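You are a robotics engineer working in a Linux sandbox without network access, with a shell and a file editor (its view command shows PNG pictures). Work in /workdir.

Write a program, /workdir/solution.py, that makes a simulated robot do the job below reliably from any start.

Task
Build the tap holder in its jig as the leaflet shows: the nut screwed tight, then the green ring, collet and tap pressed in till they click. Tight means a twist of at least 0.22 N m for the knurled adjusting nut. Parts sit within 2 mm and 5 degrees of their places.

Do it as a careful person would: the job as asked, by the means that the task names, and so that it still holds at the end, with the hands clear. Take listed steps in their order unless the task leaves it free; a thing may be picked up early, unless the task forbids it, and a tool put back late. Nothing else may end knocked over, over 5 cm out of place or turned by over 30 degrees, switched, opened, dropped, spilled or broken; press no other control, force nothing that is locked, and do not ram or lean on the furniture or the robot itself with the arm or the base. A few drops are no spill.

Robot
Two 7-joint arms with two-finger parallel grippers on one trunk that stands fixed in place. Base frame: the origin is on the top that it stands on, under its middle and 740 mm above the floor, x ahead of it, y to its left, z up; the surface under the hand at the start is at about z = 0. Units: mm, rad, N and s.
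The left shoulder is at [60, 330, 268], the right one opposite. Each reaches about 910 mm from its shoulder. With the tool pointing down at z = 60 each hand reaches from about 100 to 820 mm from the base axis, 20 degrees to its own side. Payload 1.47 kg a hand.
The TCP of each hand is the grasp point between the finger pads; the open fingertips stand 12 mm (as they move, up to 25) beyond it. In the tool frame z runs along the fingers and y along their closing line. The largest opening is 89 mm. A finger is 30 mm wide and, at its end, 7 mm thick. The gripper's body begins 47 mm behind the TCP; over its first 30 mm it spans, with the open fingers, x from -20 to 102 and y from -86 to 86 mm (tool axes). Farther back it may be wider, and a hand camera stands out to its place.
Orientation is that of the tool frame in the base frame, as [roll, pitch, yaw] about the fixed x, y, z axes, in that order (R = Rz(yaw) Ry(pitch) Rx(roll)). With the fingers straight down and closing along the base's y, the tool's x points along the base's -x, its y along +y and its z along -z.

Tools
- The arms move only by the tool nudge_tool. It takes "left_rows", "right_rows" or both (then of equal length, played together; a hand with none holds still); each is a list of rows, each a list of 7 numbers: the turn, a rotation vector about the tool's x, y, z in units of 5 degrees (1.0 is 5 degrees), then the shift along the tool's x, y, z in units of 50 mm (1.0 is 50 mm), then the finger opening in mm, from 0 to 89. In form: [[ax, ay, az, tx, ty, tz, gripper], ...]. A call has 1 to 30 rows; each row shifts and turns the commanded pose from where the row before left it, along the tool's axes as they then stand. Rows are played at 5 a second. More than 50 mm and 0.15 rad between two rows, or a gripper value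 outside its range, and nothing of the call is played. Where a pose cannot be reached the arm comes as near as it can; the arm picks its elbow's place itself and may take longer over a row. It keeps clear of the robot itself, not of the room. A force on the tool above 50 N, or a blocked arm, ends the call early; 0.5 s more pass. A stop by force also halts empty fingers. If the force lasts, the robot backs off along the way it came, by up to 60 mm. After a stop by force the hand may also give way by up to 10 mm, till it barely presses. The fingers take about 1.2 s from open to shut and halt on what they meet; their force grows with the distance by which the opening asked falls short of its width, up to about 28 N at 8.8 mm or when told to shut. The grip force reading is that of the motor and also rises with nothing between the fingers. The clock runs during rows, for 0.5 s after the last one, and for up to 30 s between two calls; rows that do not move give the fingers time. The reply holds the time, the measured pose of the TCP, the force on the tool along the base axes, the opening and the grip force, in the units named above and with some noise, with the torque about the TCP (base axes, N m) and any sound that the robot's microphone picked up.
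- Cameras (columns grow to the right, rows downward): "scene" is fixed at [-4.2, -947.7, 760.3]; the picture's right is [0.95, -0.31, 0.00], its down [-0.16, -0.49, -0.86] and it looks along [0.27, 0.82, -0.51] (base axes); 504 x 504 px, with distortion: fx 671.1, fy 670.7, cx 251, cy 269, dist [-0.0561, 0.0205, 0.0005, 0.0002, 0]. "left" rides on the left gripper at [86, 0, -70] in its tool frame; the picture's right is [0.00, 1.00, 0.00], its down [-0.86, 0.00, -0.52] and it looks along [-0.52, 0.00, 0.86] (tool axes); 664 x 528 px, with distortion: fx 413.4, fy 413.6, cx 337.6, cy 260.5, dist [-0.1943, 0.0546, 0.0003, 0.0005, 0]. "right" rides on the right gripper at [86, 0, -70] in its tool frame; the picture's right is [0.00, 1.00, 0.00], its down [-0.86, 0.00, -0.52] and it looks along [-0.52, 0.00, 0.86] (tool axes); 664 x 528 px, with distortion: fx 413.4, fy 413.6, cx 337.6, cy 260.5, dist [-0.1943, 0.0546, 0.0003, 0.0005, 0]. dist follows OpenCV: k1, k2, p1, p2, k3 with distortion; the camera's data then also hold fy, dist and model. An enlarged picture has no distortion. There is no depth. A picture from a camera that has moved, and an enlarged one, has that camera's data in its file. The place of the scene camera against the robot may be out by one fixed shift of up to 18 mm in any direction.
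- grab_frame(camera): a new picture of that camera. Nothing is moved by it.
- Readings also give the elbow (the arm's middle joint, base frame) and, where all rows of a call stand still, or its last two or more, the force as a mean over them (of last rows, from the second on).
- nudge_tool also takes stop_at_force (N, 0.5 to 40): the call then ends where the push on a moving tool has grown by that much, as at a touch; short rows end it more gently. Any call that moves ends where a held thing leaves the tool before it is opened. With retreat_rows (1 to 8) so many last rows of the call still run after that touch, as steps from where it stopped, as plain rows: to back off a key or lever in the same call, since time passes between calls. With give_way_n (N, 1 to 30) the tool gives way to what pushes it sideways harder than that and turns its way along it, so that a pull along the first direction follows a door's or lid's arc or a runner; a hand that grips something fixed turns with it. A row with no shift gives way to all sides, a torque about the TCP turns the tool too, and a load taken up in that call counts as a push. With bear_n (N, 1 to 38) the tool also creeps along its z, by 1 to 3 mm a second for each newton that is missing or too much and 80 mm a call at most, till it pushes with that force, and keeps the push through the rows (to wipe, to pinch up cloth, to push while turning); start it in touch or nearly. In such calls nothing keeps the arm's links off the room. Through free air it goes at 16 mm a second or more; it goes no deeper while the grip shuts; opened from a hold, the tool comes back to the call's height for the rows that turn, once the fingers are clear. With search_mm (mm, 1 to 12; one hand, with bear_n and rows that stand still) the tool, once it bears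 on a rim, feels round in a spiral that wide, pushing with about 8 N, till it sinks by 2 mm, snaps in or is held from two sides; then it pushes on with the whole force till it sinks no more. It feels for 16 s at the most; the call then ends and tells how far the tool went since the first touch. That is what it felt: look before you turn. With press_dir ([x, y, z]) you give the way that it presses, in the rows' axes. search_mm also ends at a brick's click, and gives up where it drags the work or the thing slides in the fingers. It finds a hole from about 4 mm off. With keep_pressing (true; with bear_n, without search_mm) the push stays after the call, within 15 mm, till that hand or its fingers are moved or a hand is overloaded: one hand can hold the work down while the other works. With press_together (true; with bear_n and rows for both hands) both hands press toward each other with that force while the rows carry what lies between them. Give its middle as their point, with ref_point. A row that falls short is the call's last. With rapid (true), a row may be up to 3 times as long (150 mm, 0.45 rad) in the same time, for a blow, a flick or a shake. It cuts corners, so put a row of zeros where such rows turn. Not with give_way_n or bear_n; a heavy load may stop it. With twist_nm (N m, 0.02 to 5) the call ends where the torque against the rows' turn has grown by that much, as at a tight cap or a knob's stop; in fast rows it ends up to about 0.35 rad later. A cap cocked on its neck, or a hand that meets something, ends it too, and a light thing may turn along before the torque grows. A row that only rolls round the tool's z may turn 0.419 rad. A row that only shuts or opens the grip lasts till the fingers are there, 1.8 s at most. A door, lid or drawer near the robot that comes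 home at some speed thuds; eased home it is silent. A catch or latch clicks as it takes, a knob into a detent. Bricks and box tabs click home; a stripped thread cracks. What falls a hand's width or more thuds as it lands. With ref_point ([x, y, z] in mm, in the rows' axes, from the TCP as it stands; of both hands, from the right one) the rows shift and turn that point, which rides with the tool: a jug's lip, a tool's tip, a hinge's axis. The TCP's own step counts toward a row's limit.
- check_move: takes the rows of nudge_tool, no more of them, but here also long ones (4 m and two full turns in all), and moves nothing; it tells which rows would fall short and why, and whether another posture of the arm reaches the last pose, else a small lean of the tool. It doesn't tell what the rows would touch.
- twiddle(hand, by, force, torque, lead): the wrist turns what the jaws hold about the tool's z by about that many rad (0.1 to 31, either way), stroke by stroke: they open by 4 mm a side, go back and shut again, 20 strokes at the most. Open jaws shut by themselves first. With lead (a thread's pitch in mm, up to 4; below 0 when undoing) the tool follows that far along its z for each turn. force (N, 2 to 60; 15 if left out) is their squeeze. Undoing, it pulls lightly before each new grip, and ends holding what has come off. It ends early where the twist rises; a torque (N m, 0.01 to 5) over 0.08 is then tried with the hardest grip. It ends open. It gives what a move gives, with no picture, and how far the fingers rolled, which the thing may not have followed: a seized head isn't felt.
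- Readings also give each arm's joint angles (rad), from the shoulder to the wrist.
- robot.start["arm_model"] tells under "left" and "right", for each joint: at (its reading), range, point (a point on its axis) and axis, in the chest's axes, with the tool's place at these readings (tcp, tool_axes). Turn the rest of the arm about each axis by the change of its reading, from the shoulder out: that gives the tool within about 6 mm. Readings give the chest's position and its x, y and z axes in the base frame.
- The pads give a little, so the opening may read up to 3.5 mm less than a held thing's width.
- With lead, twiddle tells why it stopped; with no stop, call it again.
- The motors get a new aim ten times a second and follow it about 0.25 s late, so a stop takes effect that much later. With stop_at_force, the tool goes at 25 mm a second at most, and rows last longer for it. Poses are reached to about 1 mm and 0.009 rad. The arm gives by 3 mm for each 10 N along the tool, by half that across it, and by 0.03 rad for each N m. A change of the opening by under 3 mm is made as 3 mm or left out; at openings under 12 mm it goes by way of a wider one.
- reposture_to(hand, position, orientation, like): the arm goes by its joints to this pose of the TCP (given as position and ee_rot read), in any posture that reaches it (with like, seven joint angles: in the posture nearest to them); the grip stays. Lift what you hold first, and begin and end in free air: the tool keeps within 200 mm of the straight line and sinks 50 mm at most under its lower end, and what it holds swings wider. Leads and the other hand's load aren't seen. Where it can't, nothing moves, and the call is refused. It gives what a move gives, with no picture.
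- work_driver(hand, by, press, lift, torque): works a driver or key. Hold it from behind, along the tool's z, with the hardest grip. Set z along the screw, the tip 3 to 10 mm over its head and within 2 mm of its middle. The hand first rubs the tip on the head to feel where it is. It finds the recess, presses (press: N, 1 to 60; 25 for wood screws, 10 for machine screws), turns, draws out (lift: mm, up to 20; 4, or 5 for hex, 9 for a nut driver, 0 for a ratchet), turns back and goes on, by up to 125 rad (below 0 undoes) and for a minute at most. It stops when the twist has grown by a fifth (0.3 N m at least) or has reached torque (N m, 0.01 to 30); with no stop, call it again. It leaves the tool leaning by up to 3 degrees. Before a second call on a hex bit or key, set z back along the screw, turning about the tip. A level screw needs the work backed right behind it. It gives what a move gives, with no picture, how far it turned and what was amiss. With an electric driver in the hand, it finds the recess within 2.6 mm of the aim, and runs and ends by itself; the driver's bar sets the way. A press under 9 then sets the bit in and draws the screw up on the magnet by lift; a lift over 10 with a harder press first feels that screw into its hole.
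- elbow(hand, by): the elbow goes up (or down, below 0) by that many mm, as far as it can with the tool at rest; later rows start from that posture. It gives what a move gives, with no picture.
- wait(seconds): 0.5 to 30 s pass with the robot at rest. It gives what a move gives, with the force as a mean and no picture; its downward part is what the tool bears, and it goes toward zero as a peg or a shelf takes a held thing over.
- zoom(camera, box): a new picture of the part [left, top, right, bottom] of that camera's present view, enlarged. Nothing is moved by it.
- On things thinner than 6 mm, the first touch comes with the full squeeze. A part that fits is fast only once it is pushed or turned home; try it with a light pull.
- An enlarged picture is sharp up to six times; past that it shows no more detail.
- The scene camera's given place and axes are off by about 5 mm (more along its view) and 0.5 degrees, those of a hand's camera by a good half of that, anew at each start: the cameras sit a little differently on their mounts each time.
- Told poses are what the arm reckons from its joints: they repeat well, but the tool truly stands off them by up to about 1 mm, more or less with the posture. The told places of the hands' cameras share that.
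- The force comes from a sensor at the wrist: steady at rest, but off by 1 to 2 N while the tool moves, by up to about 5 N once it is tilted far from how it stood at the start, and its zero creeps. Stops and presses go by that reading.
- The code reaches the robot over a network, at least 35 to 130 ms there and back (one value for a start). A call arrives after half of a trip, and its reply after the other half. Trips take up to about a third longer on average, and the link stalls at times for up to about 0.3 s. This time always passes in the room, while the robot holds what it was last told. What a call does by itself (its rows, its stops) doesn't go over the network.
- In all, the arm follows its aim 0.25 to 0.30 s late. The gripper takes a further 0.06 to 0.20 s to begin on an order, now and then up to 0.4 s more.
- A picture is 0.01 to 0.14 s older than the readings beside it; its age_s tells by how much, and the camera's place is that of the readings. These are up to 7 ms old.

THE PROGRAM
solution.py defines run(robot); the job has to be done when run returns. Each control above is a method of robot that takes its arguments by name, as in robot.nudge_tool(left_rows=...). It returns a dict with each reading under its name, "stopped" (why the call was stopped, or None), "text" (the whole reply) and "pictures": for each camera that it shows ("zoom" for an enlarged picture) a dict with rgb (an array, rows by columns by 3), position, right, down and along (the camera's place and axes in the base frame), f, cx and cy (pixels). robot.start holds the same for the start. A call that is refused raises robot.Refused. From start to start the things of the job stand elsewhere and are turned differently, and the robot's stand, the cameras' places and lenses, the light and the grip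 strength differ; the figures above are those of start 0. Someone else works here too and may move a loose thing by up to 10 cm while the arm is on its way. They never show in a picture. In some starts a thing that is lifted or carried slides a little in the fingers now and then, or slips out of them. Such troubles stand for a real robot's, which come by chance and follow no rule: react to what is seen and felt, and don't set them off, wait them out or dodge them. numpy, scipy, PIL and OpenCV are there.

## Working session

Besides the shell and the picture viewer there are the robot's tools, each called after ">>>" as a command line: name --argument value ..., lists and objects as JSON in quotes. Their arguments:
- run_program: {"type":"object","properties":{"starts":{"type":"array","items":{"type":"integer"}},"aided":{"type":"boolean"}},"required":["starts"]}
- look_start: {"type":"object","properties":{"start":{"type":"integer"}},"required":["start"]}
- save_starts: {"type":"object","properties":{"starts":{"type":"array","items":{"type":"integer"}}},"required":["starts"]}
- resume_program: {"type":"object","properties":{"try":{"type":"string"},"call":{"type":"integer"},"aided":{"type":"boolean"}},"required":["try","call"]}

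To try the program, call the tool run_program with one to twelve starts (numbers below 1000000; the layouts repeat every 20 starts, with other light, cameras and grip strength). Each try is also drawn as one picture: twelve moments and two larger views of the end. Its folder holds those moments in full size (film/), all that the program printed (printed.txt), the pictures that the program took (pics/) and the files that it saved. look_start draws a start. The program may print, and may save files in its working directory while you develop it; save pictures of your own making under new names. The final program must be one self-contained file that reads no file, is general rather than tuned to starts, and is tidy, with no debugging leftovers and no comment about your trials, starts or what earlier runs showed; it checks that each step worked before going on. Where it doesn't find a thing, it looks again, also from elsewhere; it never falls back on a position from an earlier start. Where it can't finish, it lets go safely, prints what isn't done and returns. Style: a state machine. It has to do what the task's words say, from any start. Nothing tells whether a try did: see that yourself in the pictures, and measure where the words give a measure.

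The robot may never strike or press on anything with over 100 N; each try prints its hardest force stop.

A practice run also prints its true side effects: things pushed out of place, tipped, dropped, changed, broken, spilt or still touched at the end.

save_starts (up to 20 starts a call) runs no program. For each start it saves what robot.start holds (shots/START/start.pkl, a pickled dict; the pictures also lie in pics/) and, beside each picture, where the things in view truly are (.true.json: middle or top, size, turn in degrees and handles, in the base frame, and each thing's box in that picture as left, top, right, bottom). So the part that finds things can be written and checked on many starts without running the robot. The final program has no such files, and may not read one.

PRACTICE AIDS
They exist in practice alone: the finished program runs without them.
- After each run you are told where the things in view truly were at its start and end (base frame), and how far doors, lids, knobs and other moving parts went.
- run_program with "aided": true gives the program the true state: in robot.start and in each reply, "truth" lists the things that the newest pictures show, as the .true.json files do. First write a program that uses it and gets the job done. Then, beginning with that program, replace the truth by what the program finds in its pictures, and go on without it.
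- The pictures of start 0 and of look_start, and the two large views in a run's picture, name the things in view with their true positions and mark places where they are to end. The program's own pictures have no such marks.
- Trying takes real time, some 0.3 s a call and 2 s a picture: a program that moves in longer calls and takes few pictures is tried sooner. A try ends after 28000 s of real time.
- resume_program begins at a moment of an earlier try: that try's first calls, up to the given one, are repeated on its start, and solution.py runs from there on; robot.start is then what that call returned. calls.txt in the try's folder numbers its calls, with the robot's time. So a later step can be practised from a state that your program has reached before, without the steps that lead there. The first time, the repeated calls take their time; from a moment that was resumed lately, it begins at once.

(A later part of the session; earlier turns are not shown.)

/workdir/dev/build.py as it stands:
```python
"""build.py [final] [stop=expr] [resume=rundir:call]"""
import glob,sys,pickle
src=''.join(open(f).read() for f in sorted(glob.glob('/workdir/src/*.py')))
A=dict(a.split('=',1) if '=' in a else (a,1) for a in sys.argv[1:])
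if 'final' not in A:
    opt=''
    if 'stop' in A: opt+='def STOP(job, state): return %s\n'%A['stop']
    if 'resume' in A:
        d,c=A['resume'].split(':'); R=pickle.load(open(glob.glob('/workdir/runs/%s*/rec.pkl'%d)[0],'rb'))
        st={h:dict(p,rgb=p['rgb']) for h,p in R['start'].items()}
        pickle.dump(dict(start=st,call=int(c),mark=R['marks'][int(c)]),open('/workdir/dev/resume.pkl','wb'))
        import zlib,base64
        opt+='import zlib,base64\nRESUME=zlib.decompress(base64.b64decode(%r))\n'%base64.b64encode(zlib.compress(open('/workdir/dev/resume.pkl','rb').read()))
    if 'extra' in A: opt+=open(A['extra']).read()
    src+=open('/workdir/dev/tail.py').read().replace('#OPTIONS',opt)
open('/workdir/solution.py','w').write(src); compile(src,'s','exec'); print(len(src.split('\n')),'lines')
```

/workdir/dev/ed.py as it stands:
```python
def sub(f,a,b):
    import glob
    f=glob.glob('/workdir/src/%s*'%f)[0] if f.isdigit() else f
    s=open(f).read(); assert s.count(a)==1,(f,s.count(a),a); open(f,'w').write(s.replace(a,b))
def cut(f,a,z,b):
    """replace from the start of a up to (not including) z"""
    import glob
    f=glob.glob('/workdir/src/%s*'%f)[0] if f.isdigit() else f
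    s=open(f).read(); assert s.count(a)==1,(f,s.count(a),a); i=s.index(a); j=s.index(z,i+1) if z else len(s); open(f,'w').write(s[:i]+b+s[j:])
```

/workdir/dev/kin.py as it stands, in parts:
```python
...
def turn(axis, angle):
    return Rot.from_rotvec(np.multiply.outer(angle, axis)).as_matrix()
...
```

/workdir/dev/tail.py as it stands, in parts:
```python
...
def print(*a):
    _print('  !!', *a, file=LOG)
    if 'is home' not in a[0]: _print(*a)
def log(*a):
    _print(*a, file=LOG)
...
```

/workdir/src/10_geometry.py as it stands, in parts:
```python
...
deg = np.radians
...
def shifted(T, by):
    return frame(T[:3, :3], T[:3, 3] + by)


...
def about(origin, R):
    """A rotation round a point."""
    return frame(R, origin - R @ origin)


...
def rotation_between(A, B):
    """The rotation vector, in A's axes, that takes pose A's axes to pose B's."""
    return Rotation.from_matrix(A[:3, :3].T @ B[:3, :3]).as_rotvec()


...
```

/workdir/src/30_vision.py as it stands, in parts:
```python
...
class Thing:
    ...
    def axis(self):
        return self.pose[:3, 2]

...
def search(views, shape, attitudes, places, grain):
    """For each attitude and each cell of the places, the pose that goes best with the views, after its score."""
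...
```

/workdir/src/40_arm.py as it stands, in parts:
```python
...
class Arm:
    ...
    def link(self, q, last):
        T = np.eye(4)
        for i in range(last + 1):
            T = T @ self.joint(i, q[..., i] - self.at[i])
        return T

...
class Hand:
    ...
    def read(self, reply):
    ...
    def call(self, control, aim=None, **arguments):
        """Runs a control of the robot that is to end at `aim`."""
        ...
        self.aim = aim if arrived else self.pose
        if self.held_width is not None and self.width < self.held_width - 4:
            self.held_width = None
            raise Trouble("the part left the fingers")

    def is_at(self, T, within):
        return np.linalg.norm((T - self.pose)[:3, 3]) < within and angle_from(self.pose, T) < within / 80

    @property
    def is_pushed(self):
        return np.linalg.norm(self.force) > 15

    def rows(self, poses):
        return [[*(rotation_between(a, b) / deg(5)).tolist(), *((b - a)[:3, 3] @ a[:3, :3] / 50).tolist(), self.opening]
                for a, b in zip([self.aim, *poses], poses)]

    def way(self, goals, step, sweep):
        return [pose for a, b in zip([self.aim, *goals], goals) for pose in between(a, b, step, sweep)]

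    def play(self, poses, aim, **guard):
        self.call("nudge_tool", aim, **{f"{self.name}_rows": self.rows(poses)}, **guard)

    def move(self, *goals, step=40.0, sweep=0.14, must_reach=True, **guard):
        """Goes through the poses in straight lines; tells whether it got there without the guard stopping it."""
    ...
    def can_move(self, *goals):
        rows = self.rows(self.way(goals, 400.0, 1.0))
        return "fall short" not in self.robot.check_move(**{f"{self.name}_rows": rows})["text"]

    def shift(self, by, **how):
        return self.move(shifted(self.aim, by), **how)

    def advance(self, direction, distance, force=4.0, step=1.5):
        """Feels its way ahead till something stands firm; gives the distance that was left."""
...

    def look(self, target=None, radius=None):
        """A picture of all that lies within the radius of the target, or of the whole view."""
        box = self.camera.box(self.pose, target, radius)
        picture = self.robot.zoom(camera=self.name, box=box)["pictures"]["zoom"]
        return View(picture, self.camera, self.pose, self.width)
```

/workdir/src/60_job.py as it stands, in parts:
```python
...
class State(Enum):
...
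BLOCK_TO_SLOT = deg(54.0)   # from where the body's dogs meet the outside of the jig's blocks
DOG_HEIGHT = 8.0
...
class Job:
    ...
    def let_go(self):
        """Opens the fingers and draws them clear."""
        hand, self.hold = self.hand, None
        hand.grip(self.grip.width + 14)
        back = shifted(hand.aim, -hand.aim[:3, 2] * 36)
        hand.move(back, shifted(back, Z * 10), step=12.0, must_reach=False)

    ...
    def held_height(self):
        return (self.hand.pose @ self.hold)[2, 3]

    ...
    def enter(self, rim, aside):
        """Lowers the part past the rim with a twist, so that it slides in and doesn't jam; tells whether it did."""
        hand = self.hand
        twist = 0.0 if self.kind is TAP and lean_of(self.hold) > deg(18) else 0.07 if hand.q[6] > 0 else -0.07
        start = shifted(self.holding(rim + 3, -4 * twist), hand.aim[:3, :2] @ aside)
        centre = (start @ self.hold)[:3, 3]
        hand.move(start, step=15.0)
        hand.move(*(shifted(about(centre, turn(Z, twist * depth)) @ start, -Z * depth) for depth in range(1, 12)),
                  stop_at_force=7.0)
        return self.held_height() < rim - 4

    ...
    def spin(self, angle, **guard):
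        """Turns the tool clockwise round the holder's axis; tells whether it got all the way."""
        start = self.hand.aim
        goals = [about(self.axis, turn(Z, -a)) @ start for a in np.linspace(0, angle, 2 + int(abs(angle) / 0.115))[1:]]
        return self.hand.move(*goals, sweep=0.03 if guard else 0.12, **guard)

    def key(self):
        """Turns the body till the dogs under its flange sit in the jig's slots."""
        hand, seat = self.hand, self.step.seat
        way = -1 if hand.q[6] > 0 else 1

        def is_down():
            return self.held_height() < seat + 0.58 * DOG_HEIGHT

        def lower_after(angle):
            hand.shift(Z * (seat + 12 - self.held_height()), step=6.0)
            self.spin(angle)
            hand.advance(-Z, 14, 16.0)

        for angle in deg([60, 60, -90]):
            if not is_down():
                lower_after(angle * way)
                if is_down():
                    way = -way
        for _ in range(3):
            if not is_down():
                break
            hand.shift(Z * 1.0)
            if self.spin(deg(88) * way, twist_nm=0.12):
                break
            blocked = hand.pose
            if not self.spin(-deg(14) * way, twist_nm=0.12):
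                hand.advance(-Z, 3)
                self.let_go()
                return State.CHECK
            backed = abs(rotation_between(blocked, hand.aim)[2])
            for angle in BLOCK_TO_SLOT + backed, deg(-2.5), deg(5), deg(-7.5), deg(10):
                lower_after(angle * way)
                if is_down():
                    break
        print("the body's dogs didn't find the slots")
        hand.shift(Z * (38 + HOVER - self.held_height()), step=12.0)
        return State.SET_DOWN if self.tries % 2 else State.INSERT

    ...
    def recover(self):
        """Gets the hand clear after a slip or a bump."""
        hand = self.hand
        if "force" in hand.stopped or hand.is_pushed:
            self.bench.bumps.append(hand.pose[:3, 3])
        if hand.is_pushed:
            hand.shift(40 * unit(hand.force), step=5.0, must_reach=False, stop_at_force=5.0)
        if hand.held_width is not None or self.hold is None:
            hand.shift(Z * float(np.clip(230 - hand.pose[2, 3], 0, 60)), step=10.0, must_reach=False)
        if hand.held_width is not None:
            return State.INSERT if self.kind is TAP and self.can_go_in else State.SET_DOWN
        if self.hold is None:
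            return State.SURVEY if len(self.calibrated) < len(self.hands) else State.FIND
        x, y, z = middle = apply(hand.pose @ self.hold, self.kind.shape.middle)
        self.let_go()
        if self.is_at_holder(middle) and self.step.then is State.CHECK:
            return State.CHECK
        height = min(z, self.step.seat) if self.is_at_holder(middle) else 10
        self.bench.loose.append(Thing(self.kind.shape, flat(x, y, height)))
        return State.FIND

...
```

```bash
cd /workdir && cut -c1-330 runs/044_start224/log.txt; cat dev/t_key.py; python3 dev/t_key.py '0[34]*' | cut -c1-200
```

```text
axis [('left', array([-0.19,  0.05,  0.98])), ('right', array([ 0.,  0., -1.]))]
True
    #131 246s l elbow n0 [344.1   1.2 105.5] r[ -0.8 -11.4 -10.1] w22.6 F [-0.5 -0.1 -2.9] Tz 0.02 q7 3.1 {'by': 100}  
elbow up [ 2.45  1.05 -1.63  2.39  1.2   1.04  3.06] [344.1   1.2 105.5]  [-101.0, 128.1, 415.9]
    check: left hand would fall short: row 1 (row 1: the arm would meet the robot's body; short by 60.0 mm and 0.0 rad; another posture of the arm reaches the last pose)
False
    #133 248s l nudge n4 [345.7   4.6 106. ] r[ -1.1 -11.7 -38.7] w22.6 F [-0.8  0.5 -0.8] Tz 0.01 q7 2.5   
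spin [ 2.44  0.91 -1.64  2.43  1.22  0.96  2.49] [345.7   4.6 106. ]  [-82.1, 142.0, 451.0]
True
    #135 250s l elbow n0 [345.9   4.9 105.8] r[ -0.9 -11.7 -38.8] w22.6 F [-1.5  0.2 -0.2] Tz 0.0 q7 2.8 {'by': 100}  
elbow up [ 2.51  0.36 -1.61  2.5   0.66  0.54  2.84] [345.9   4.9 105.8]  [10.0, 227.8, 543.0]
True
mounts [(array([-0.66,  1.89,  0.29]), array([ 0.11, -0.11,  0.12])), (array([ 0.7 ,  3.03, -1.46]), array([-0.19,  0.37, -0.13]))]
import glob,re,sys
for f in sorted(glob.glob('/workdir/runs/%s_*/log.txt'%sys.argv[1])):
    s=open(f).read(); out=[]
    for m in re.finditer(r'== KEY(.*?)\n(?===)',s,re.S):
        b=m.group(1); r=re.search(r'r\[\s*(\S+)\s+(\S+)',b); zs=[]
        L=[l for l in b.split('\n') if l.strip().startswith('#')]
        for l,n in zip(L,L[1:]+['']):
            if 'stop_at_force' in l and 'stop_at_force' not in n: zs.append(re.search(r'\[\s*\S+\s+\S+\s+([\d.]+)',l).group(1))
        out.append('lean %s %s %s'%(r.group(2),' '.join(zs),'FAIL' if 'find the slots' in b else 'ok'))
    if out: print(f.split('/')[3],' | '.join(out))
030_start100 lean 0.1 115.4 108.2 108.7 108.7 ok
030_start101 lean -0.3 107.9 108. 108.2 ok
030_start103 lean -12.4 107.7 107.8 107.9 ok
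030_start104 lean -12.1 107.6 107.6 107.6 ok
030_start106 lean -0.1 108. 108. ok
030_start109 lean -0.2 107.2 107.2 ok
030_start110 lean -0.4 114.4 107.5 107.6 107.5 ok
030_start111 lean -0.2 107.9 107.7 ok
031_start108 lean -0.3 107.8 108. ok
031_start115 lean -0.2 113.9 113.9 120.6 FAIL | lean 2.3 121. 115. 114.5 114.5 ok
031_start117 lean 7.4 108.8 108.7 108.6 ok
031_start118 lean -0.1 107.3 107.6 ok
031_start119 lean -12. 107.9 111.3 111.9 112.3 112.9 113. FAIL | lean -12. 108.1 108.3 108. ok
031_start120 lean -11.5 115.1 107.8 108. 108. ok
031_start124 lean -11.6 107.8 107.7 108. ok
031_start127 lean 7. 115.7 108.8 109. 108.7 ok
033_start145 lean -15.3 105.5 105.6 ok
033_start146 lean -0.7 108.2 108.1 ok
033_start149 lean 0.2 107.3 107.3 ok
033_start150 lean 0.2 114.2 108.5 108.7 108.6 ok
033_start153 lean 11.2 108.2 108.1 ok
033_start156 lean -0.3 115.4 108.3 108.4 108.4 ok
036_start149 lean 0. 115.2 108.3 108.1 107.9 ok
037_start162 lean -0.1 108.1 107.9 ok
037_start164 lean -11.9 106.8 106.9 107. ok
037_start167 lean 11.5 115.1 115.2 114.7 FAIL | lean -0.2 107.5 107.5 107.6 ok
037_start168 lean -0.2 108. 107.9 107.8 ok
037_start171 lean -0.2 107.5 107.3 107.6 ok
037_start172 lean -0.2 108.1 108.3 108.1 ok
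037_start174 lean -17.6 110.1 111. 110.5 112.1 111.2 FAIL | lean -17.7 107.1 107.2 ok
037_start177 lean -18.2 106.7 115.8 116.6 112. 117.7 116.5 FAIL | lean -20.1 111.5 111.6 ok
038_start177 lean -18.2 106.6 111. 110.6 110.7 109.2 109.2 FAIL | lean -0.1 114.4 108.1 108.3 107.8 ok
039_start167 lean 11.4 115. 115.1 114.7 FAIL
040_start203 lean -12.1 106.7 106.5 106.6 ok
040_start205 lean 0.1 120.7 113.7 112.9 FAIL | lean -0.2 112.9 112.6 ok
040_start209 lean -0.3 115.2 108.2 107.8 107.9 ok
040_start210 lean -0.1 114.9 108.2 107.9 107.9 ok
040_start213 lean 0.1 108.5 108.5 ok
040_start215 lean -0.2 107.7 107.3 107.5 ok
040_start216 lean -12. 114.2 107.2 107. 107.1 ok
040_start219 lean -11.9 107.3 106.7 106.8 ok
043_start209 lean -0.1 115.2 108.3 107.9 107.9 ok
043_start219 lean -18. 113. 113. 113. ok
043_start220 lean -6.5 114.5 107.7 107.7 107.5 ok
043_start221 lean 0.1 107.9 107.8 107.9 ok
043_start222 lean 0. 107.9 107.8 ok
043_start224 lean -11.8 106.9 104.5 ok
043_start227 lean -0.4 108. 108.3 108. ok
043_start232 lean -0.1 108. 108. ok
```

```bash
cd /workdir && python3 - <<'EOF'
exec(open('/workdir/dev/ed.py').read())
sub('40','''    def rows(self, poses):''','''    @property
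    def freer_way(self):
        """The sense round the upright, 1 or -1, in which the wrist has more of its range left."""
        return -1 if self.q[6] * self.arm.link(self.q, 6)[2, :3] @ self.arm.axis[6] > 0 else 1

    def rows(self, poses):''')
sub('40','''    def look(self, target=None''','''    def unwind(self):
        """Frees an arm that has wound itself up against the trunk."""
        self.move(about(self.aim[:3, 3], turn(Z, 0.5 * self.freer_way)) @ self.aim, must_reach=False)
        self.call("elbow", hand=self.name, by=80)

    def look(self, target=None''')
sub('60','else 0.07 if hand.q[6] > 0 else -0.07','else 0.07 * hand.freer_way')
sub('60','''"""Turns the tool clockwise round the holder's axis''','''"""Turns the tool round the holder's axis''')
sub('60','about(self.axis, turn(Z, -a)) @ start','about(self.axis, turn(Z, a)) @ start')
cut('60','''    def key(self):''','''        print("the body's dogs didn't''','''    def key(self):
        """Turns the body till the dogs under its flange meet the jig's blocks, and lifts them over into the slots.
        They are in once the body is held both ways."""
        hand = self.hand
        for sweep in deg([80, 125, 80, 125, 100, 80]):
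            floor, way = self.held_height(), hand.freer_way
            hand.shift(Z * 1.0)
            if self.spin(sweep * way, twist_nm=0.12):
                hand.advance(-Z, DOG_HEIGHT + 4)
                continue
            blocked = hand.pose
            if not self.spin(-deg(14) * way, twist_nm=0.12):
                hand.advance(-Z, DOG_HEIGHT)
                self.let_go()
                return State.CHECK
            backed = abs(rotation_between(blocked, hand.aim)[2])
            for angle in BLOCK_TO_SLOT + backed, deg(-2.5), deg(5), deg(-7.5), deg(10):
                hand.shift(Z * (floor + DOG_HEIGHT + 4 - self.held_height()), step=6.0)
                self.spin(angle * way)
                hand.advance(-Z, DOG_HEIGHT + 6, 16.0)
                if self.held_height() < floor + 0.58 * DOG_HEIGHT:
                    break
''')
sub('60','''        if hand.held_width is not None or self.hold is None:
''','''        if not hand.can_move(shifted(hand.aim, Z * 20)):
            hand.unwind()
        if hand.held_width is not None or self.hold is None:
''')
EOF
grep -h -A14 "== KEY" runs/043_start22[0127]/log.txt runs/043_start219/log.txt | grep "#" | sed -e 's/\[ */[/g' -e 's/  */ /g' -e 's/stopped in row \([0-9]*\).*/STOP\1/' | cut -c1-150
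```

```text
 #131 234s l nudge n1 [354.3 100.8 119.3] r[0.3 -6.5 177.9] w22.8 F [0.3 0.4 -3.2] Tz 0.01 q7 0.5 
 #132 237s l nudge n10 [353.3 104.9 118.9] r[-0. -6.4 -122.2] w22.8 F [0.5 0.5 -3. ] Tz -0.01 q7 1.4 
 #133 240s l nudge n10 [353.3 105. 114.5] r[-0. -6.4 -122.2] w22.8 F [0.7 0. -2.6] Tz -0.01 q7 1.4 {'stop_at_force': 16.0} STOP10
 #134 242s l nudge n7 [353. 104.9 114.5] r[-0. -6.3 -122.2] w22.8 F [1.1 0.5 -2. ] Tz 0.0 q7 1.4 {'stop_at_force': 16.0} STOP7
 #135 242s l nudge n1 [352.7 105. 118.7] r[0. -6.4 -122.2] w22.8 F [0.3 0.5 -3.3] Tz 0.0 q7 1.4 
 #136 245s l nudge n10 [347.9 105.1 118.8] r[-0.1 -6.3 -62.2] w22.8 F [0.5 0.6 -3.4] Tz -0.02 q7 2.5 
 #137 248s l nudge n10 [348.6 103.8 107.7] r[-0. -6.4 -62.3] w22.8 F [0.9 -1.1 2.7] Tz -0.01 q7 2.5 {'stop_at_force': 16.0} 
 #138 248s l nudge n1 [348.5 103.9 107.8] r[0.1 -6.6 -62.3] w22.8 F [1.9 -1.5 1.4] Tz -0.03 q7 2.5 
 #139 258s l nudge n30 [350.8 104.6 107.6] r[0.1 -6.6 -108.8] w22.8 F [0.8 -2.7 2.8] Tz 0.07 q7 1.7 {'twist_nm': 0.12} 
 #140 260s l nudge n26 [351.3 104.7 107.6] r[0.4 -6.6 -119.8] w22.8 F [2.5 -0.5 -1.6] Tz 0.0 q7 1.5 {'twist_nm': 0.12} STOP9
 #141 262s l nudge n9 [350.3 104.8 107.7] r[0.3 -6.7 -105.5] w22.8 F [0.4 0.4 -3.1] Tz -0.02 q7 1.7 {'twist_nm': 0.12} 
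 #142 263s l nudge n2 [349.9 105. 118.4] r[0.4 -6.7 -105.6] w22.8 F [0.7 0.5 -3.4] Tz -0.01 q7 1.7 
 #143 266s l nudge n11 [355. 102.2 118.8] r[0.4 -6.5 -173.3] w22.8 F [0.9 0. -3.4] Tz 0.01 q7 0.6 
 #96 197s r nudge n1 [350.1 -49.2 119.1] r[-0.1 0.1 -112. ] w22.7 F [0.3 0.1 -3.1] Tz -0.01 q7 -0.4 
 #97 200s r nudge n10 [350.1 -49.5 119.5] r[-0.1 0. -172. ] w22.7 F [0.3 0.1 -3. ] Tz 0.0 q7 0.6 
 #98 202s r nudge n10 [350.5 -48.9 107.9] r[-0.2 0. -171.9] w22.7 F [-0.7 -1.3 2.5] Tz 0.02 q7 0.6 {'stop_at_force': 16.0} 
 #99 203s r nudge n1 [350.5 -48.9 107.8] r[-0.2 0. -171.9] w22.7 F [-0.4 -1. 2.6] Tz 0.01 q7 0.6 
 #100 210s r nudge n30 [350.3 -49.1 107.8] r[-0.2 0.4 -125.1] w22.7 F [0.3 0.5 0.2] Tz 0.01 q7 -0.2 {'twist_nm': 0.12} 
 #101 212s r nudge n26 [350.1 -49.5 108. ] r[-0.1 0.4 -113. ] w22.7 F [0.4 0.5 -2.2] Tz 0.0 q7 -0.4 {'twist_nm': 0.12} STOP10
 #102 215s r nudge n9 [350.1 -49.9 108.1] r[-0.1 0.6 -126.9] w22.7 F [0.7 0.6 -2.9] Tz 0.0 q7 -0.2 {'twist_nm': 0.12} 
 #103 216s r nudge n2 [350. -49.5 120. ] r[-0.1 0.5 -126.9] w22.7 F [0.2 0.3 -2.9] Tz -0.01 q7 -0.2 
 #104 218s r nudge n11 [350.3 -49.3 119.6] r[-0. 0.5 -59.2] w22.7 F [0.3 0.1 -2.8] Tz 0.0 q7 -1.4 
 #105 221s r nudge n10 [350.1 -49. 107.8] r[-0. 0.5 -59.3] w22.7 F [-0.9 -0.5 2.4] Tz 0.06 q7 -1.4 {'stop_at_force': 16.0} 
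 #106 222s r nudge n1 [350.1 -49. 107.8] r[-0. 0.5 -59.3] w22.7 F [-0.5 0.1 2.5] Tz -0.03 q7 -1.4 
 #107 223s r nudge n30 [349.7 -49.6 107.8] r[0. 0.5 -57.3] w22.7 F [0.4 0.2 -1.6] Tz 0.0 q7 -1.4 {'twist_nm': 0.12} STOP3
 #108 224s r nudge n9 [349.7 -49.6 107.9] r[-0.1 0.5 -59.2] w22.7 F [0.5 0.3 -2.7] Tz -0.01 q7 -1.4 {'twist_nm': 0.12} STOP3
 #109 225s r nudge n2 [349.7 -49.6 107.9] r[-0.1 0.5 -58.7] w22.7 F [0.6 0.2 -2.4] Tz 0.0 q7 -1.4 {'stop_at_force': 4.0} STOP2
 #95 209s l nudge n1 [299.9 -100.5 108.8] r[-0.3 0. 167.8] w22.8 F [-0.2 -0.5 -2.8] Tz 0.0 q7 0.9 
 #96 216s l nudge n30 [300. -99.9 109. ] r[-0.3 0. -145.1] w22.8 F [0. -0.6 -3. ] Tz 0.0 q7 1.7 {'twist_nm': 0.12} 
 #97 218s l nudge n26 [299.9 -100. 109.2] r[-0.2 0. -137.8] w22.8 F [0. -0.5 -3. ] Tz 0.0 q7 1.8 {'twist_nm': 0.12} STOP6
 #98 220s l nudge n9 [299.9 -99.8 109.4] r[-0.3 0. -151.9] w22.8 F [0. -0.5 -3.2] Tz 0.0 q7 1.6 {'twist_nm': 0.12} 
 #99 221s l nudge n2 [300. -99.7 119.6] r[-0.2 0. -151.8] w22.8 F [0.1 -0.7 -3.1] Tz -0.01 q7 1.6 
 #100 224s l nudge n11 [299.8 -100.2 119.7] r[-0.3 -0.1 -84.3] w22.8 F [0. -0.5 -2.9] Tz 0.01 q7 2.7 
 #101 227s l nudge n10 [300.5 -100.1 107.9] r[-0.3 -0.1 -84.3] w22.8 F [-0.4 0. 1.5] Tz 0.04 q7 2.7 {'stop_at_force': 16.0} 
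 #102 228s l nudge n1 [300.5 -100.1 107.9] r[-0.3 -0.1 -84.4] w22.8 F [-0.7 0.1 1.3] Tz 0.03 q7 2.7 
 #103 229s l nudge n30 [300.1 -99.7 107.9] r[-0.3 -0.1 -82.6] w22.8 F [0. -0.4 -1.8] Tz 0.0 q7 2.8 {'twist_nm': 0.12} STOP3
 #104 230s l nudge n9 [299.8 -99.5 107.8] r[-0.3 0. -84.3] w22.8 F [-0.1 -0.4 -2.8] Tz -0.01 q7 2.7 {'twist_nm': 0.12} STOP3
 #105 231s l nudge n2 [299.9 -99.5 107.8] r[-0.3 0. -84.4] w22.8 F [-0.2 -0.6 -2.4] Tz 0.01 q7 2.7 {'stop_at_force': 4.0} STOP2
 #106 232s l nudge n1 [299.9 -99.5 107.9] r[-0.3 0. -84.4] w37.4 F [-0.2 -0.5 0. ] Tz 0.0 q7 2.7 
 #107 234s l nudge n5 [300.3 -99.3 154.4] r[-0.3 -0.1 -84.4] w37.4 F [0. -0.8 0.2] Tz -0.01 q7 2.7 
 #169 294s l nudge n1 [349.9 -1. 119.4] r[-0.3 -0.4 168. ] w22.8 F [-0.2 -0.3 -3.5] Tz 0.01 q7 0.7 
 #170 297s l nudge n10 [350. -0.9 119.6] r[-0.3 -0.4 -132. ] w22.8 F [-0.1 -0.1 -3.7] Tz 0.01 q7 1.7 
 #171 299s l nudge n10 [350.3 -1.1 108. ] r[-0.2 -0.5 -132.1] w22.8 F [-0.5 1.2 3.4] Tz -0.02 q7 1.7 {'stop_at_force': 16.0} 
 #172 300s l nudge n1 [350.1 -1. 108. ] r[0. -0.5 -132. ] w22.8 F [1.3 -0.3 1.2] Tz 0.04 q7 1.7 
 #173 307s l nudge n30 [349.5 -0.2 107.9] r[-0.2 -0.3 -176.9] w22.8 F [0. -0.5 -1.8] Tz 0.0 q7 0.9 {'twist_nm': 0.12} STOP30
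 #174 309s l nudge n9 [349.9 -0.3 107.9] r[-0.2 -0.5 -162.8] w22.8 F [-0.2 -0.4 -3.7] Tz 0.0 q7 1.2 {'twist_nm': 0.12} 
 #175 310s l nudge n2 [349.9 -0.1 119.2] r[-0.2 -0.5 -162.8] w22.8 F [0. -0.3 -3.6] Tz -0.01 q7 1.2 
 #176 313s l nudge n11 [351.1 -0.7 119.5] r[-0.2 -0.3 129.3] w22.8 F [-1.7 -0.6 -3.2] Tz 0.01 q7 0.0 
 #177 316s l nudge n10 [351. 0. 108.3] r[-0.1 -0.1 129.5] w22.8 F [-3.9 -0.3 3.6] Tz 0.01 q7 0.0 {'stop_at_force': 16.0} 
 #178 317s l nudge n1 [351.1 0. 108.3] r[-0.1 -0.1 129.5] w22.8 F [-3.2 -1. 1.4] Tz 0.02 q7 0.0 
 #179 318s l nudge n30 [351.2 0.5 108.2] r[0.3 -0.1 128.8] w22.8 F [-0.5 -1. -2.9] Tz 0.0 q7 -0.0 {'twist_nm': 0.12} STOP3
 #180 319s l nudge n9 [350.8 0.5 108.1] r[0.3 -0.1 130.5] w22.8 F [-0.4 -0.2 -3.3] Tz 0.0 q7 0.0 {'twist_nm': 0.12} STOP3
 #127 228s l nudge n1 [308.1 49.8 124.4] r[0.1 -18. 178.1] w22.8 F [-0.1 -0.3 -2.6] Tz -0.04 q7 0.6 
 #128 231s l nudge n10 [305.1 56.8 124.2] r[-0.1 -17.9 -122.1] w22.8 F [-0.5 0.5 -2.4] Tz -0.01 q7 1.3 
 #129 233s l nudge n10 [304.6 56.4 113. ] r[0.1 -18.2 -121.8] w22.8 F [-1.6 0.6 2.4] Tz -0.03 q7 1.3 {'stop_at_force': 16.0} 
 #130 234s l nudge n1 [304.6 56.5 113. ] r[0.1 -18.3 -121.8] w22.8 F [-1.4 -0.2 2.8] Tz -0.04 q7 1.3 
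 #131 240s l nudge n30 [307.8 52.7 112.8] r[0.1 -18. -166.3] w22.8 F [0.1 -0.1 -2.3] Tz -0.04 q7 0.7 {'twist_nm': 0.12} STOP30
 #132 243s l nudge n9 [307.1 53.6 113.1] r[0.1 -17.9 -152.2] w22.8 F [0.1 0. -2.4] Tz -0.03 q7 0.9 {'twist_nm': 0.12} 
 #133 244s l nudge n2 [307. 54.2 124.1] r[0.1 -17.9 -152.3] w22.8 F [0.1 -0.1 -2.7] Tz -0.03 q7 0.9 
 #134 247s l nudge n11 [306.7 46. 124.4] r[0.3 -17.9 140.3] w22.8 F [-0.3 -0.4 -2.7] Tz -0.02 q7 0.1 
 #135 249s l nudge n10 [306.5 45.5 113. ] r[0.1 -18. 140.5] w22.8 F [-1.5 1.2 5.6] Tz -0.03 q7 0.1 {'stop_at_force': 16.0} 
 #136 250s l nudge n1 [306.5 45.4 113. ] r[0.1 -17.9 140.5] w22.8 F [-0.6 -0.1 3. ] Tz -0.04 q7 0.1 
 #137 251s l nudge n30 [306.1 45.2 113. ] r[0.2 -17.9 138.7] w22.8 F [0.4 -0.9 -2.1] Tz -0.02 q7 0.1 {'twist_nm': 0.12} STOP3
 #138 252s l nudge n9 [306.2 45.9 113. ] r[0.1 -17.8 140.7] w22.8 F [0.2 -0.5 -2.4] Tz -0.05 q7 0.1 {'twist_nm': 0.12} STOP3
```

```bash
cd /workdir && python3 - <<'EOF'
exec(open('/workdir/dev/ed.py').read())
sub('60','hand.shift(Z * 1.0)','hand.shift(Z * 2.0)')
EOF
cat > dev/t_key2.py <<'EOF'
import glob,re,sys
for f in sorted(glob.glob('/workdir/runs/%s_*/log.txt'%sys.argv[1])):
    s=open(f).read()
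    for m in re.finditer(r'== KEY(.*?)\n(?===)',s,re.S):
        out=[]; L=[l for l in m.group(1).split('\n') if l.strip().startswith('#')]
        for l,n in zip(L,L[1:]+['']):
            z=re.search(r'\[\s*\S+\s+\S+\s+([\d.]+)',l).group(1); r=re.search(r'r\[\s*(\S+)\s+(\S+)\s+([-\d.]+)',l); q=re.search(r'q7 (\S+)',l).group(1)
            if not out: out.append('lean %s z%s y%s q%s:'%(r.group(2),z,r.group(3),q))
            if 'stop_at_force' in l and 'stop_at_force' not in n: out.append('z%s@%s'%(z,r.group(3)))
            if 'twist' in l and ('stopped' in l or 'twist' not in n): out.append(('B' if 'stopped' in l else 'f')+r.group(3))
        print(f.split('/')[3],*out,'q',q,'FAIL' if 'find the slots' in m.group(1) else 'ok')
EOF
python3 dev/build.py "stop=len(job.steps)<12"
```

```text
1993 lines
```

>>> run_program --starts '[224,119,174,177,167,115,205,234]'

```text
start 224: the program ran to its end; ended at 236 s after 118 calls; force stops 0; side effects: none; picture: runs/045_start224/film.png
truly, at the start (base frame, mm): holder body middle [202.0, 169.0, 48.0], turned -51.0 degrees; friction disc middle [423.0, 257.0, 22.0], turned -88.0 degrees; drive ring middle [350.0, 179.0, 25.0], turned -88.0 degrees; friction disc middle [347.0, 254.0, 22.0], turned -88.0 degrees; pressure plate middle [302.0, -215.0, 23.0], turned -90.0 degrees; wave spring middle [426.0, 181.0, 23.0], turned -88.0 degrees; wave spring middle [302.0, -291.0, 23.0], turned -90.0 degrees; slip washer middle [429.0, 105.0, 22.0], turned -88.0 degrees; knurled adjusting nut middle [302.0, -139.0, 26.0], turned -90.0 degrees; size ring middle [486.0, -238.0, 5.0], turned 75.0 degrees; tap collet middle [233.0, -242.0, 11.0], turned -27.0 degrees; machine tap middle [378.0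, -291.0, 53.0], turned -90.0 degrees; ring board middle [388.0, 180.0, 13.0], turned -88.0 degrees; leaflet middle [610.0, 63.0, 133.0], turned -84.0 degrees; fittings board middle [340.0, -215.0, 16.0], turned -90.0 degrees
truly, at the end (base frame, mm): holder body middle [350.0, 0.0, 63.0], turned -90.0 degrees; friction disc middle [423.0, 257.0, 22.0], turned -88.0 degrees; drive ring middle [350.0, 179.0, 25.0], turned -88.0 degrees; friction disc middle [347.0, 254.0, 22.0], turned -88.0 degrees; pressure plate middle [302.0, -215.0, 23.0], turned -90.0 degrees; wave spring middle [426.0, 181.0, 23.0], turned -88.0 degrees; wave spring middle [302.0, -291.0, 23.0], turned -90.0 degrees; slip washer middle [429.0, 105.0, 22.0], turned -88.0 degrees; knurled adjusting nut middle [302.0, -139.0, 26.0], turned -90.0 degrees; size ring middle [486.0, -238.0, 5.0], turned 75.0 degrees; tap collet middle [233.0, -242.0, 11.0], turned -27.0 degrees; machine tap middle [378.0, -291.0, 53.0], turned -90.0 degrees; ring board middle [388.0, 180.0, 13.0], turned -88.0 degrees; fittings board middle [340.0, -215.0, 16.0], turned -90.0 degrees; leaflet middle [610.0, 63.0, 133.0], turned -84.0 degrees

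start 119: the program ran to its end; ended at 249 s after 117 calls; force stops 0; side effects: none; picture: runs/045_start119/film.png
truly, at the start (base frame, mm): holder body middle [142.0, 171.0, 48.0], turned 67.0 degrees; friction disc middle [324.0, 395.0, 22.0], turned -78.0 degrees; drive ring middle [266.0, 304.0, 25.0], turned -78.0 degrees; friction disc middle [250.0, 378.0, 22.0], turned -78.0 degrees; pressure plate middle [255.0, -188.0, 23.0], turned -86.0 degrees; wave spring middle [340.0, 320.0, 23.0], turned -78.0 degrees; wave spring middle [261.0, -263.0, 23.0], turned -86.0 degrees; slip washer middle [357.0, 246.0, 22.0], turned -78.0 degrees; knurled adjusting nut middle [249.0, -112.0, 26.0], turned -86.0 degrees; size ring middle [390.0, -12.0, 5.0], turned -147.0 degrees; tap collet middle [175.0, -37.0, 11.0], turned 146.0 degrees; machine tap middle [336.0, -258.0, 53.0], turned -86.0 degrees; leaflet middle [548.0, 205.0, 133.0], turned -86.0 degrees; ring board middle [303.0, 312.0, 13.0], turned -78.0 degrees; fittings board middle [293.0, -185.0, 16.0], turned -86.0 degrees
truly, at the end (base frame, mm): holder body middle [300.0, 50.0, 63.0], turned 90.0 degrees; friction disc middle [324.0, 395.0, 22.0], turned -78.0 degrees; drive ring middle [266.0, 304.0, 25.0], turned -78.0 degrees; friction disc middle [250.0, 378.0, 22.0], turned -78.0 degrees; pressure plate middle [255.0, -188.0, 23.0], turned -86.0 degrees; wave spring middle [340.0, 320.0, 23.0], turned -78.0 degrees; wave spring middle [261.0, -263.0, 23.0], turned -86.0 degrees; slip washer middle [357.0, 246.0, 22.0], turned -78.0 degrees; knurled adjusting nut middle [249.0, -112.0, 26.0], turned -86.0 degrees; size ring middle [390.0, -12.0, 5.0], turned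 -147.0 degrees; tap collet middle [175.0, -37.0, 11.0], turned 146.0 degrees; machine tap middle [336.0, -258.0, 53.0], turned -86.0 degrees; fittings board middle [293.0, -185.0, 16.0], turned -86.0 degrees; leaflet middle [548.0, 205.0, 133.0], turned -86.0 degrees; ring board middle [303.0, 312.0, 13.0], turned -78.0 degrees

start 174: the program ran to its end; ended at 273 s after 132 calls; force stops 0; side effects: none; picture: runs/045_start174/film.png
truly, at the start (base frame, mm): holder body middle [204.0, 376.0, 48.0], turned 49.0 degrees; friction disc middle [328.0, 226.0, 22.0], turned -111.0 degrees; drive ring middle [229.0, 183.0, 25.0], turned -111.0 degrees; friction disc middle [257.0, 254.0, 22.0], turned -111.0 degrees; pressure plate middle [231.0, -211.0, 23.0], turned -111.0 degrees; wave spring middle [300.0, 155.0, 23.0], turned -111.0 degrees; wave spring middle [204.0, -282.0, 23.0], turned -111.0 degrees; slip washer middle [272.0, 85.0, 22.0], turned -111.0 degrees; knurled adjusting nut middle [257.0, -140.0, 26.0], turned -111.0 degrees; size ring middle [370.0, -149.0, 13.0], turned 55.0 degrees; tap collet middle [329.0, -320.0, 11.0], turned -149.0 degrees; machine tap middle [275.0, -309.0, 53.0], turned -111.0 degrees; leaflet middle [633.0, 16.0, 133.0], turned -87.0 degrees; fittings board middle [266.0, -225.0, 16.0], turned -111.0 degrees; ring board middle [265.0, 169.0, 13.0], turned -111.0 degrees; tap box middle [670.0, -420.0, 11.0], turned -86.0 degrees
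truly, at the end (base frame, mm): holder body middle [350.0, 0.0, 63.0], turned -90.0 degrees; friction disc middle [328.0, 226.0, 22.0], turned -111.0 degrees; drive ring middle [229.0, 183.0, 25.0], turned -111.0 degrees; friction disc middle [257.0, 254.0, 22.0], turned -111.0 degrees; pressure plate middle [231.0, -211.0, 23.0], turned -111.0 degrees; wave spring middle [300.0, 155.0, 23.0], turned -111.0 degrees; wave spring middle [204.0, -282.0, 23.0], turned -111.0 degrees; slip washer middle [272.0, 85.0, 22.0], turned -111.0 degrees; knurled adjusting nut middle [257.0, -140.0, 26.0], turned -111.0 degrees; size ring middle [370.0, -149.0, 13.0], turned 55.0 degrees; tap collet middle [329.0, -320.0, 11.0], turned -149.0 degrees; machine tap middle [275.0, -309.0, 53.0], turned -111.0 degrees; ring board middle [265.0, 169.0, 13.0], turned -111.0 degrees; fittings board middle [266.0, -225.0, 16.0], turned -111.0 degrees; leaflet middle [633.0, 16.0, 133.0], turned -87.0 degrees

start 177: the program ran to its end; ended at 274 s after 124 calls; force stops 0; side effects: none; picture: runs/045_start177/film.png
truly, at the start (base frame, mm): holder body middle [121.0, 189.0, 48.0], turned -66.0 degrees; friction disc middle [377.0, 302.0, 22.0], turned -77.0 degrees; drive ring middle [320.0, 210.0, 25.0], turned -77.0 degrees; friction disc middle [303.0, 284.0, 22.0], turned -77.0 degrees; pressure plate middle [389.0, -251.0, 23.0], turned -94.0 degrees; wave spring middle [394.0, 228.0, 23.0], turned -77.0 degrees; wave spring middle [384.0, -327.0, 23.0], turned -94.0 degrees; slip washer middle [412.0, 154.0, 22.0], turned -77.0 degrees; knurled adjusting nut middle [394.0, -175.0, 26.0], turned -94.0 degrees; size ring middle [392.0, -47.0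, 15.0], turned 58.0 degrees; tap collet middle [453.0, -18.0, 11.0], turned 131.0 degrees; machine tap middle [460.0, -332.0, 53.0], turned -94.0 degrees; ring board middle [357.0, 219.0, 13.0], turned -77.0 degrees; fittings board middle [427.0, -254.0, 16.0], turned -94.0 degrees; leaflet middle [630.0, 139.0, 133.0], turned -88.0 degrees
truly, at the end (base frame, mm): holder body middle [350.0, 1.0, 63.0], turned -90.0 degrees; friction disc middle [377.0, 302.0, 22.0], turned -77.0 degrees; drive ring middle [320.0, 210.0, 25.0], turned -77.0 degrees; friction disc middle [303.0, 284.0, 22.0], turned -77.0 degrees; pressure plate middle [389.0, -251.0, 23.0], turned -94.0 degrees; wave spring middle [394.0, 228.0, 23.0], turned -77.0 degrees; wave spring middle [384.0, -327.0, 23.0], turned -94.0 degrees; slip washer middle [412.0, 154.0, 22.0], turned -77.0 degrees; knurled adjusting nut middle [394.0, -175.0, 26.0], turned -94.0 degrees; size ring middle [392.0, -47.0, 15.0], turned 58.0 degrees; tap collet middle [453.0, -18.0, 11.0], turned 131.0 degrees; machine tap middle [460.0, -332.0, 53.0], turned -94.0 degrees; ring board middle [357.0, 219.0, 13.0], turned -77.0 degrees; fittings board middle [427.0, -254.0, 16.0], turned -94.0 degrees; leaflet middle [630.0, 139.0, 133.0], turned -88.0 degrees

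start 167: the program did not end by itself; ended at 125 s after 65 calls; force stops 0; side effects: none; picture: runs/045_start167/film.png
truly, at the start (base frame, mm): holder body middle [486.0, 84.0, 22.0], turned -64.0 degrees; friction disc middle [248.0, 229.0, 22.0], turned -84.0 degrees; drive ring middle [180.0, 146.0, 25.0], turned -84.0 degrees; friction disc middle [172.0, 221.0, 22.0], turned -84.0 degrees; pressure plate middle [256.0, -233.0, 23.0], turned -100.0 degrees; wave spring middle [256.0, 154.0, 23.0], turned -84.0 degrees; wave spring middle [243.0, -308.0, 23.0], turned -100.0 degrees; slip washer middle [264.0, 78.0, 22.0], turned -84.0 degrees; knurled adjusting nut middle [270.0, -159.0, 26.0], turned -100.0 degrees; size ring middle [297.0, -58.0, 11.0], turned 45.0 degrees; tap collet middle [453.0, -193.0, 11.0], turned 106.0 degrees; machine tap middle [317.0, -322.0, 53.0], turned -100.0 degrees; leaflet middle [633.0, 79.0, 133.0], turned -86.0 degrees; fittings board middle [294.0, -240.0, 16.0], turned -100.0 degrees; ring board middle [218.0, 150.0, 13.0], turned -84.0 degrees; tap box middle [670.0, -420.0, 11.0], turned -86.0 degrees
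truly, at the end (base frame, mm): holder body middle [486.0, 84.0, 22.0], turned -64.0 degrees; friction disc middle [248.0, 229.0, 22.0], turned -84.0 degrees; drive ring middle [180.0, 146.0, 25.0], turned -84.0 degrees; friction disc middle [172.0, 221.0, 22.0], turned -84.0 degrees; pressure plate middle [256.0, -233.0, 23.0], turned -100.0 degrees; wave spring middle [256.0, 154.0, 23.0], turned -84.0 degrees; wave spring middle [243.0, -308.0, 23.0], turned -100.0 degrees; slip washer middle [264.0, 78.0, 22.0], turned -84.0 degrees; knurled adjusting nut middle [270.0, -159.0, 26.0], turned -100.0 degrees; size ring middle [297.0, -58.0, 11.0], turned 45.0 degrees; tap collet middle [453.0, -193.0, 11.0], turned 106.0 degrees; machine tap middle [317.0, -322.0, 53.0], turned -100.0 degrees; ring board middle [218.0, 150.0, 13.0], turned -84.0 degrees; fittings board middle [294.0, -240.0, 16.0], turned -100.0 degrees; leaflet middle [633.0, 79.0, 133.0], turned -86.0 degrees

start 115: the program ran to its end; ended at 259 s after 123 calls; force stops 0; side effects: none; picture: runs/045_start115/film.png
truly, at the start (base frame, mm): holder body middle [216.0, 149.0, 48.0], turned -48.0 degrees; friction disc middle [387.0, 322.0, 22.0], turned -78.0 degrees; drive ring middle [328.0, 232.0, 25.0], turned -78.0 degrees; friction disc middle [312.0, 306.0, 22.0], turned -78.0 degrees; pressure plate middle [235.0, -246.0, 23.0], turned -66.0 degrees; wave spring middle [402.0, 248.0, 23.0], turned -78.0 degrees; wave spring middle [266.0, -316.0, 23.0], turned -66.0 degrees; slip washer middle [418.0, 173.0, 22.0], turned -78.0 degrees; knurled adjusting nut middle [204.0, -177.0, 26.0], turned -66.0 degrees; size ring middle [470.0, -283.0, 5.0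], turned -75.0 degrees; tap collet middle [284.0, -79.0, 10.0], turned -108.0 degrees; machine tap middle [336.0, -285.0, 53.0], turned -66.0 degrees; leaflet middle [627.0, 139.0, 133.0], turned -91.0 degrees; ring board middle [365.0, 240.0, 13.0], turned -78.0 degrees; fittings board middle [270.0, -231.0, 16.0], turned -66.0 degrees; tap box middle [670.0, -420.0, 11.0], turned -86.0 degrees
truly, at the end (base frame, mm): holder body middle [350.0, 0.0, 63.0], turned -90.0 degrees; friction disc middle [387.0, 322.0, 22.0], turned -78.0 degrees; drive ring middle [328.0, 232.0, 25.0], turned -78.0 degrees; friction disc middle [312.0, 306.0, 22.0], turned -78.0 degrees; pressure plate middle [235.0, -246.0, 23.0], turned -66.0 degrees; wave spring middle [402.0, 248.0, 23.0], turned -78.0 degrees; wave spring middle [266.0, -316.0, 23.0], turned -66.0 degrees; slip washer middle [418.0, 173.0, 22.0], turned -78.0 degrees; knurled adjusting nut middle [204.0, -177.0, 26.0], turned -66.0 degrees; size ring middle [470.0, -283.0, 5.0], turned -75.0 degrees; tap collet middle [284.0, -79.0, 10.0], turned -108.0 degrees; machine tap middle [336.0, -285.0, 53.0], turned -66.0 degrees; ring board middle [365.0, 240.0, 13.0], turned -78.0 degrees; fittings board middle [270.0, -231.0, 16.0], turned -66.0 degrees; leaflet middle [627.0, 139.0, 133.0], turned -91.0 degrees

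start 205: the program ran to its end; ended at 225 s after 116 calls; force stops 0; side effects: none; picture: runs/045_start205/film.png
truly, at the start (base frame, mm): holder body middle [211.0, -32.0, 48.0], turned 33.0 degrees; friction disc middle [280.0, 229.0, 22.0], turned -102.0 degrees; drive ring middle [190.0, 171.0, 25.0], turned -102.0 degrees; friction disc middle [206.0, 245.0, 22.0], turned -102.0 degrees; pressure plate middle [193.0, -218.0, 23.0], turned -99.0 degrees; wave spring middle [264.0, 155.0, 23.0], turned -102.0 degrees; slip washer middle [249.0, 81.0, 22.0], turned -102.0 degrees; knurled adjusting nut middle [206.0, -143.0, 26.0], turned -99.0 degrees; size ring middle [405.0, -223.0, 5.0], turned -168.0 degrees; tap collet middle [365.0, -365.0, 11.0], turned -18.0 degrees; machine tap middle [256.0, -305.0, 53.0], turned -99.0 degrees; leaflet middle [494.0, 230.0, 133.0], turned -83.0 degrees; ring board middle [227.0, 163.0, 13.0], turned -102.0 degrees; fittings board middle [231.0, -224.0, 16.0], turned -99.0 degrees
truly, at the end (base frame, mm): holder body middle [350.0, 0.0, 63.0], turned -90.0 degrees; friction disc middle [280.0, 229.0, 22.0], turned -102.0 degrees; drive ring middle [190.0, 171.0, 25.0], turned -102.0 degrees; friction disc middle [206.0, 245.0, 22.0], turned -102.0 degrees; wave spring middle [264.0, 155.0, 23.0], turned -102.0 degrees; slip washer middle [249.0, 81.0, 22.0], turned -102.0 degrees; knurled adjusting nut middle [206.0, -143.0, 26.0], turned -99.0 degrees; size ring middle [405.0, -223.0, 5.0], turned -168.0 degrees; tap collet middle [365.0, -365.0, 11.0], turned -18.0 degrees; machine tap middle [256.0, -305.0, 53.0], turned -99.0 degrees; ring board middle [227.0, 163.0, 13.0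], turned -102.0 degrees; leaflet middle [494.0, 230.0, 133.0], turned -83.0 degrees; fittings board middle [231.0, -224.0, 16.0], turned -99.0 degrees

start 234: the program ran to its end; ended at 279 s after 129 calls; force stops 0; side effects: none; picture: runs/045_start234/film.png
truly, at the start (base frame, mm): holder body middle [204.0, 376.0, 48.0], turned 49.0 degrees; friction disc middle [328.0, 226.0, 22.0], turned -111.0 degrees; drive ring middle [229.0, 183.0, 25.0], turned -111.0 degrees; friction disc middle [257.0, 254.0, 22.0], turned -111.0 degrees; pressure plate middle [231.0, -211.0, 23.0], turned -111.0 degrees; wave spring middle [300.0, 155.0, 23.0], turned -111.0 degrees; wave spring middle [204.0, -282.0, 23.0], turned -111.0 degrees; slip washer middle [272.0, 85.0, 22.0], turned -111.0 degrees; knurled adjusting nut middle [257.0, -140.0, 26.0], turned -111.0 degrees; size ring middle [370.0, -149.0, 13.0], turned 55.0 degrees; tap collet middle [329.0, -320.0, 11.0], turned -149.0 degrees; machine tap middle [275.0, -309.0, 53.0], turned -111.0 degrees; leaflet middle [633.0, 16.0, 133.0], turned -87.0 degrees; ring board middle [265.0, 169.0, 13.0], turned -111.0 degrees; fittings board middle [266.0, -225.0, 16.0], turned -111.0 degrees
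truly, at the end (base frame, mm): holder body middle [350.0, 0.0, 63.0], turned -90.0 degrees; friction disc middle [328.0, 226.0, 22.0], turned -111.0 degrees; drive ring middle [229.0, 183.0, 25.0], turned -111.0 degrees; friction disc middle [257.0, 254.0, 22.0], turned -111.0 degrees; pressure plate middle [231.0, -211.0, 23.0], turned -111.0 degrees; wave spring middle [300.0, 155.0, 23.0], turned -111.0 degrees; wave spring middle [204.0, -282.0, 23.0], turned -111.0 degrees; slip washer middle [272.0, 85.0, 22.0], turned -111.0 degrees; knurled adjusting nut middle [257.0, -140.0, 26.0], turned -111.0 degrees; size ring middle [370.0, -149.0, 13.0], turned 55.0 degrees; tap collet middle [329.0, -320.0, 11.0], turned -149.0 degrees; machine tap middle [275.0, -309.0, 53.0], turned -111.0 degrees; ring board middle [265.0, 169.0, 13.0], turned -111.0 degrees; fittings board middle [266.0, -225.0, 16.0], turned -111.0 degrees; leaflet middle [633.0, 16.0, 133.0], turned -87.0 degrees
```

```bash
cd /workdir && python3 dev/t_key2.py 045
```

```text
045_start115 lean -0.1 z116.3 y112. q-0.3: f-168.1 z114.3@-168.1 f67.6 z107.5@67.6 B105.8 f91.8 z107.5@159.7 B158.1 B159.9 z107.5@159.8 q 0.5 ok
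045_start119 lean -12. z114.3 y148.2 q0.2: f67.7 z107.2@67.7 B90.4 f76.3 z107.3@143.6 B142.2 B143.9 z107.4@143.9 q 0.2 ok
045_start174 lean -17.9 z114.8 y112. q-0.1: f-168.6 z113.@-168.6 f66.3 z111.5@66.2 f146.1 z106.5@146.5 B114.2 f128.2 z106.7@61.1 B61.6 B60.4 z106.6@60.4 q -0.8 ok
045_start177 lean -17.8 z114.4 y148. q0.2: f68.2 z113.6@68.2 f-167.1 z110.4@-167.1 B151. f165.1 z110.2@98.1 B99.1 B98.1 z110.3@98.1 q -0.4 ok
045_start205 lean 0.2 z109. y-112. q-0.3: B179.9 f-166. z107.@126.1 B128.1 B127.1 z106.9@127.2 q 1.8 ok
045_start224 lean -12. z116.2 y111.8 q-0.2: f-168.2 z107.1@-168. B-176.9 f-162.9 z107.@129.9 B127.8 B128.9 z107.3@128.9 q 0.0 ok
045_start234 lean -18. z115.4 y111.9 q-0.1: f-168. z114.@-168. f66.3 z113.1@66.3 f146.6 z107.6@146.5 B113.4 f127.6 z107.8@60.1 B62.5 B61. z108.1@61. q -0.8 ok
```

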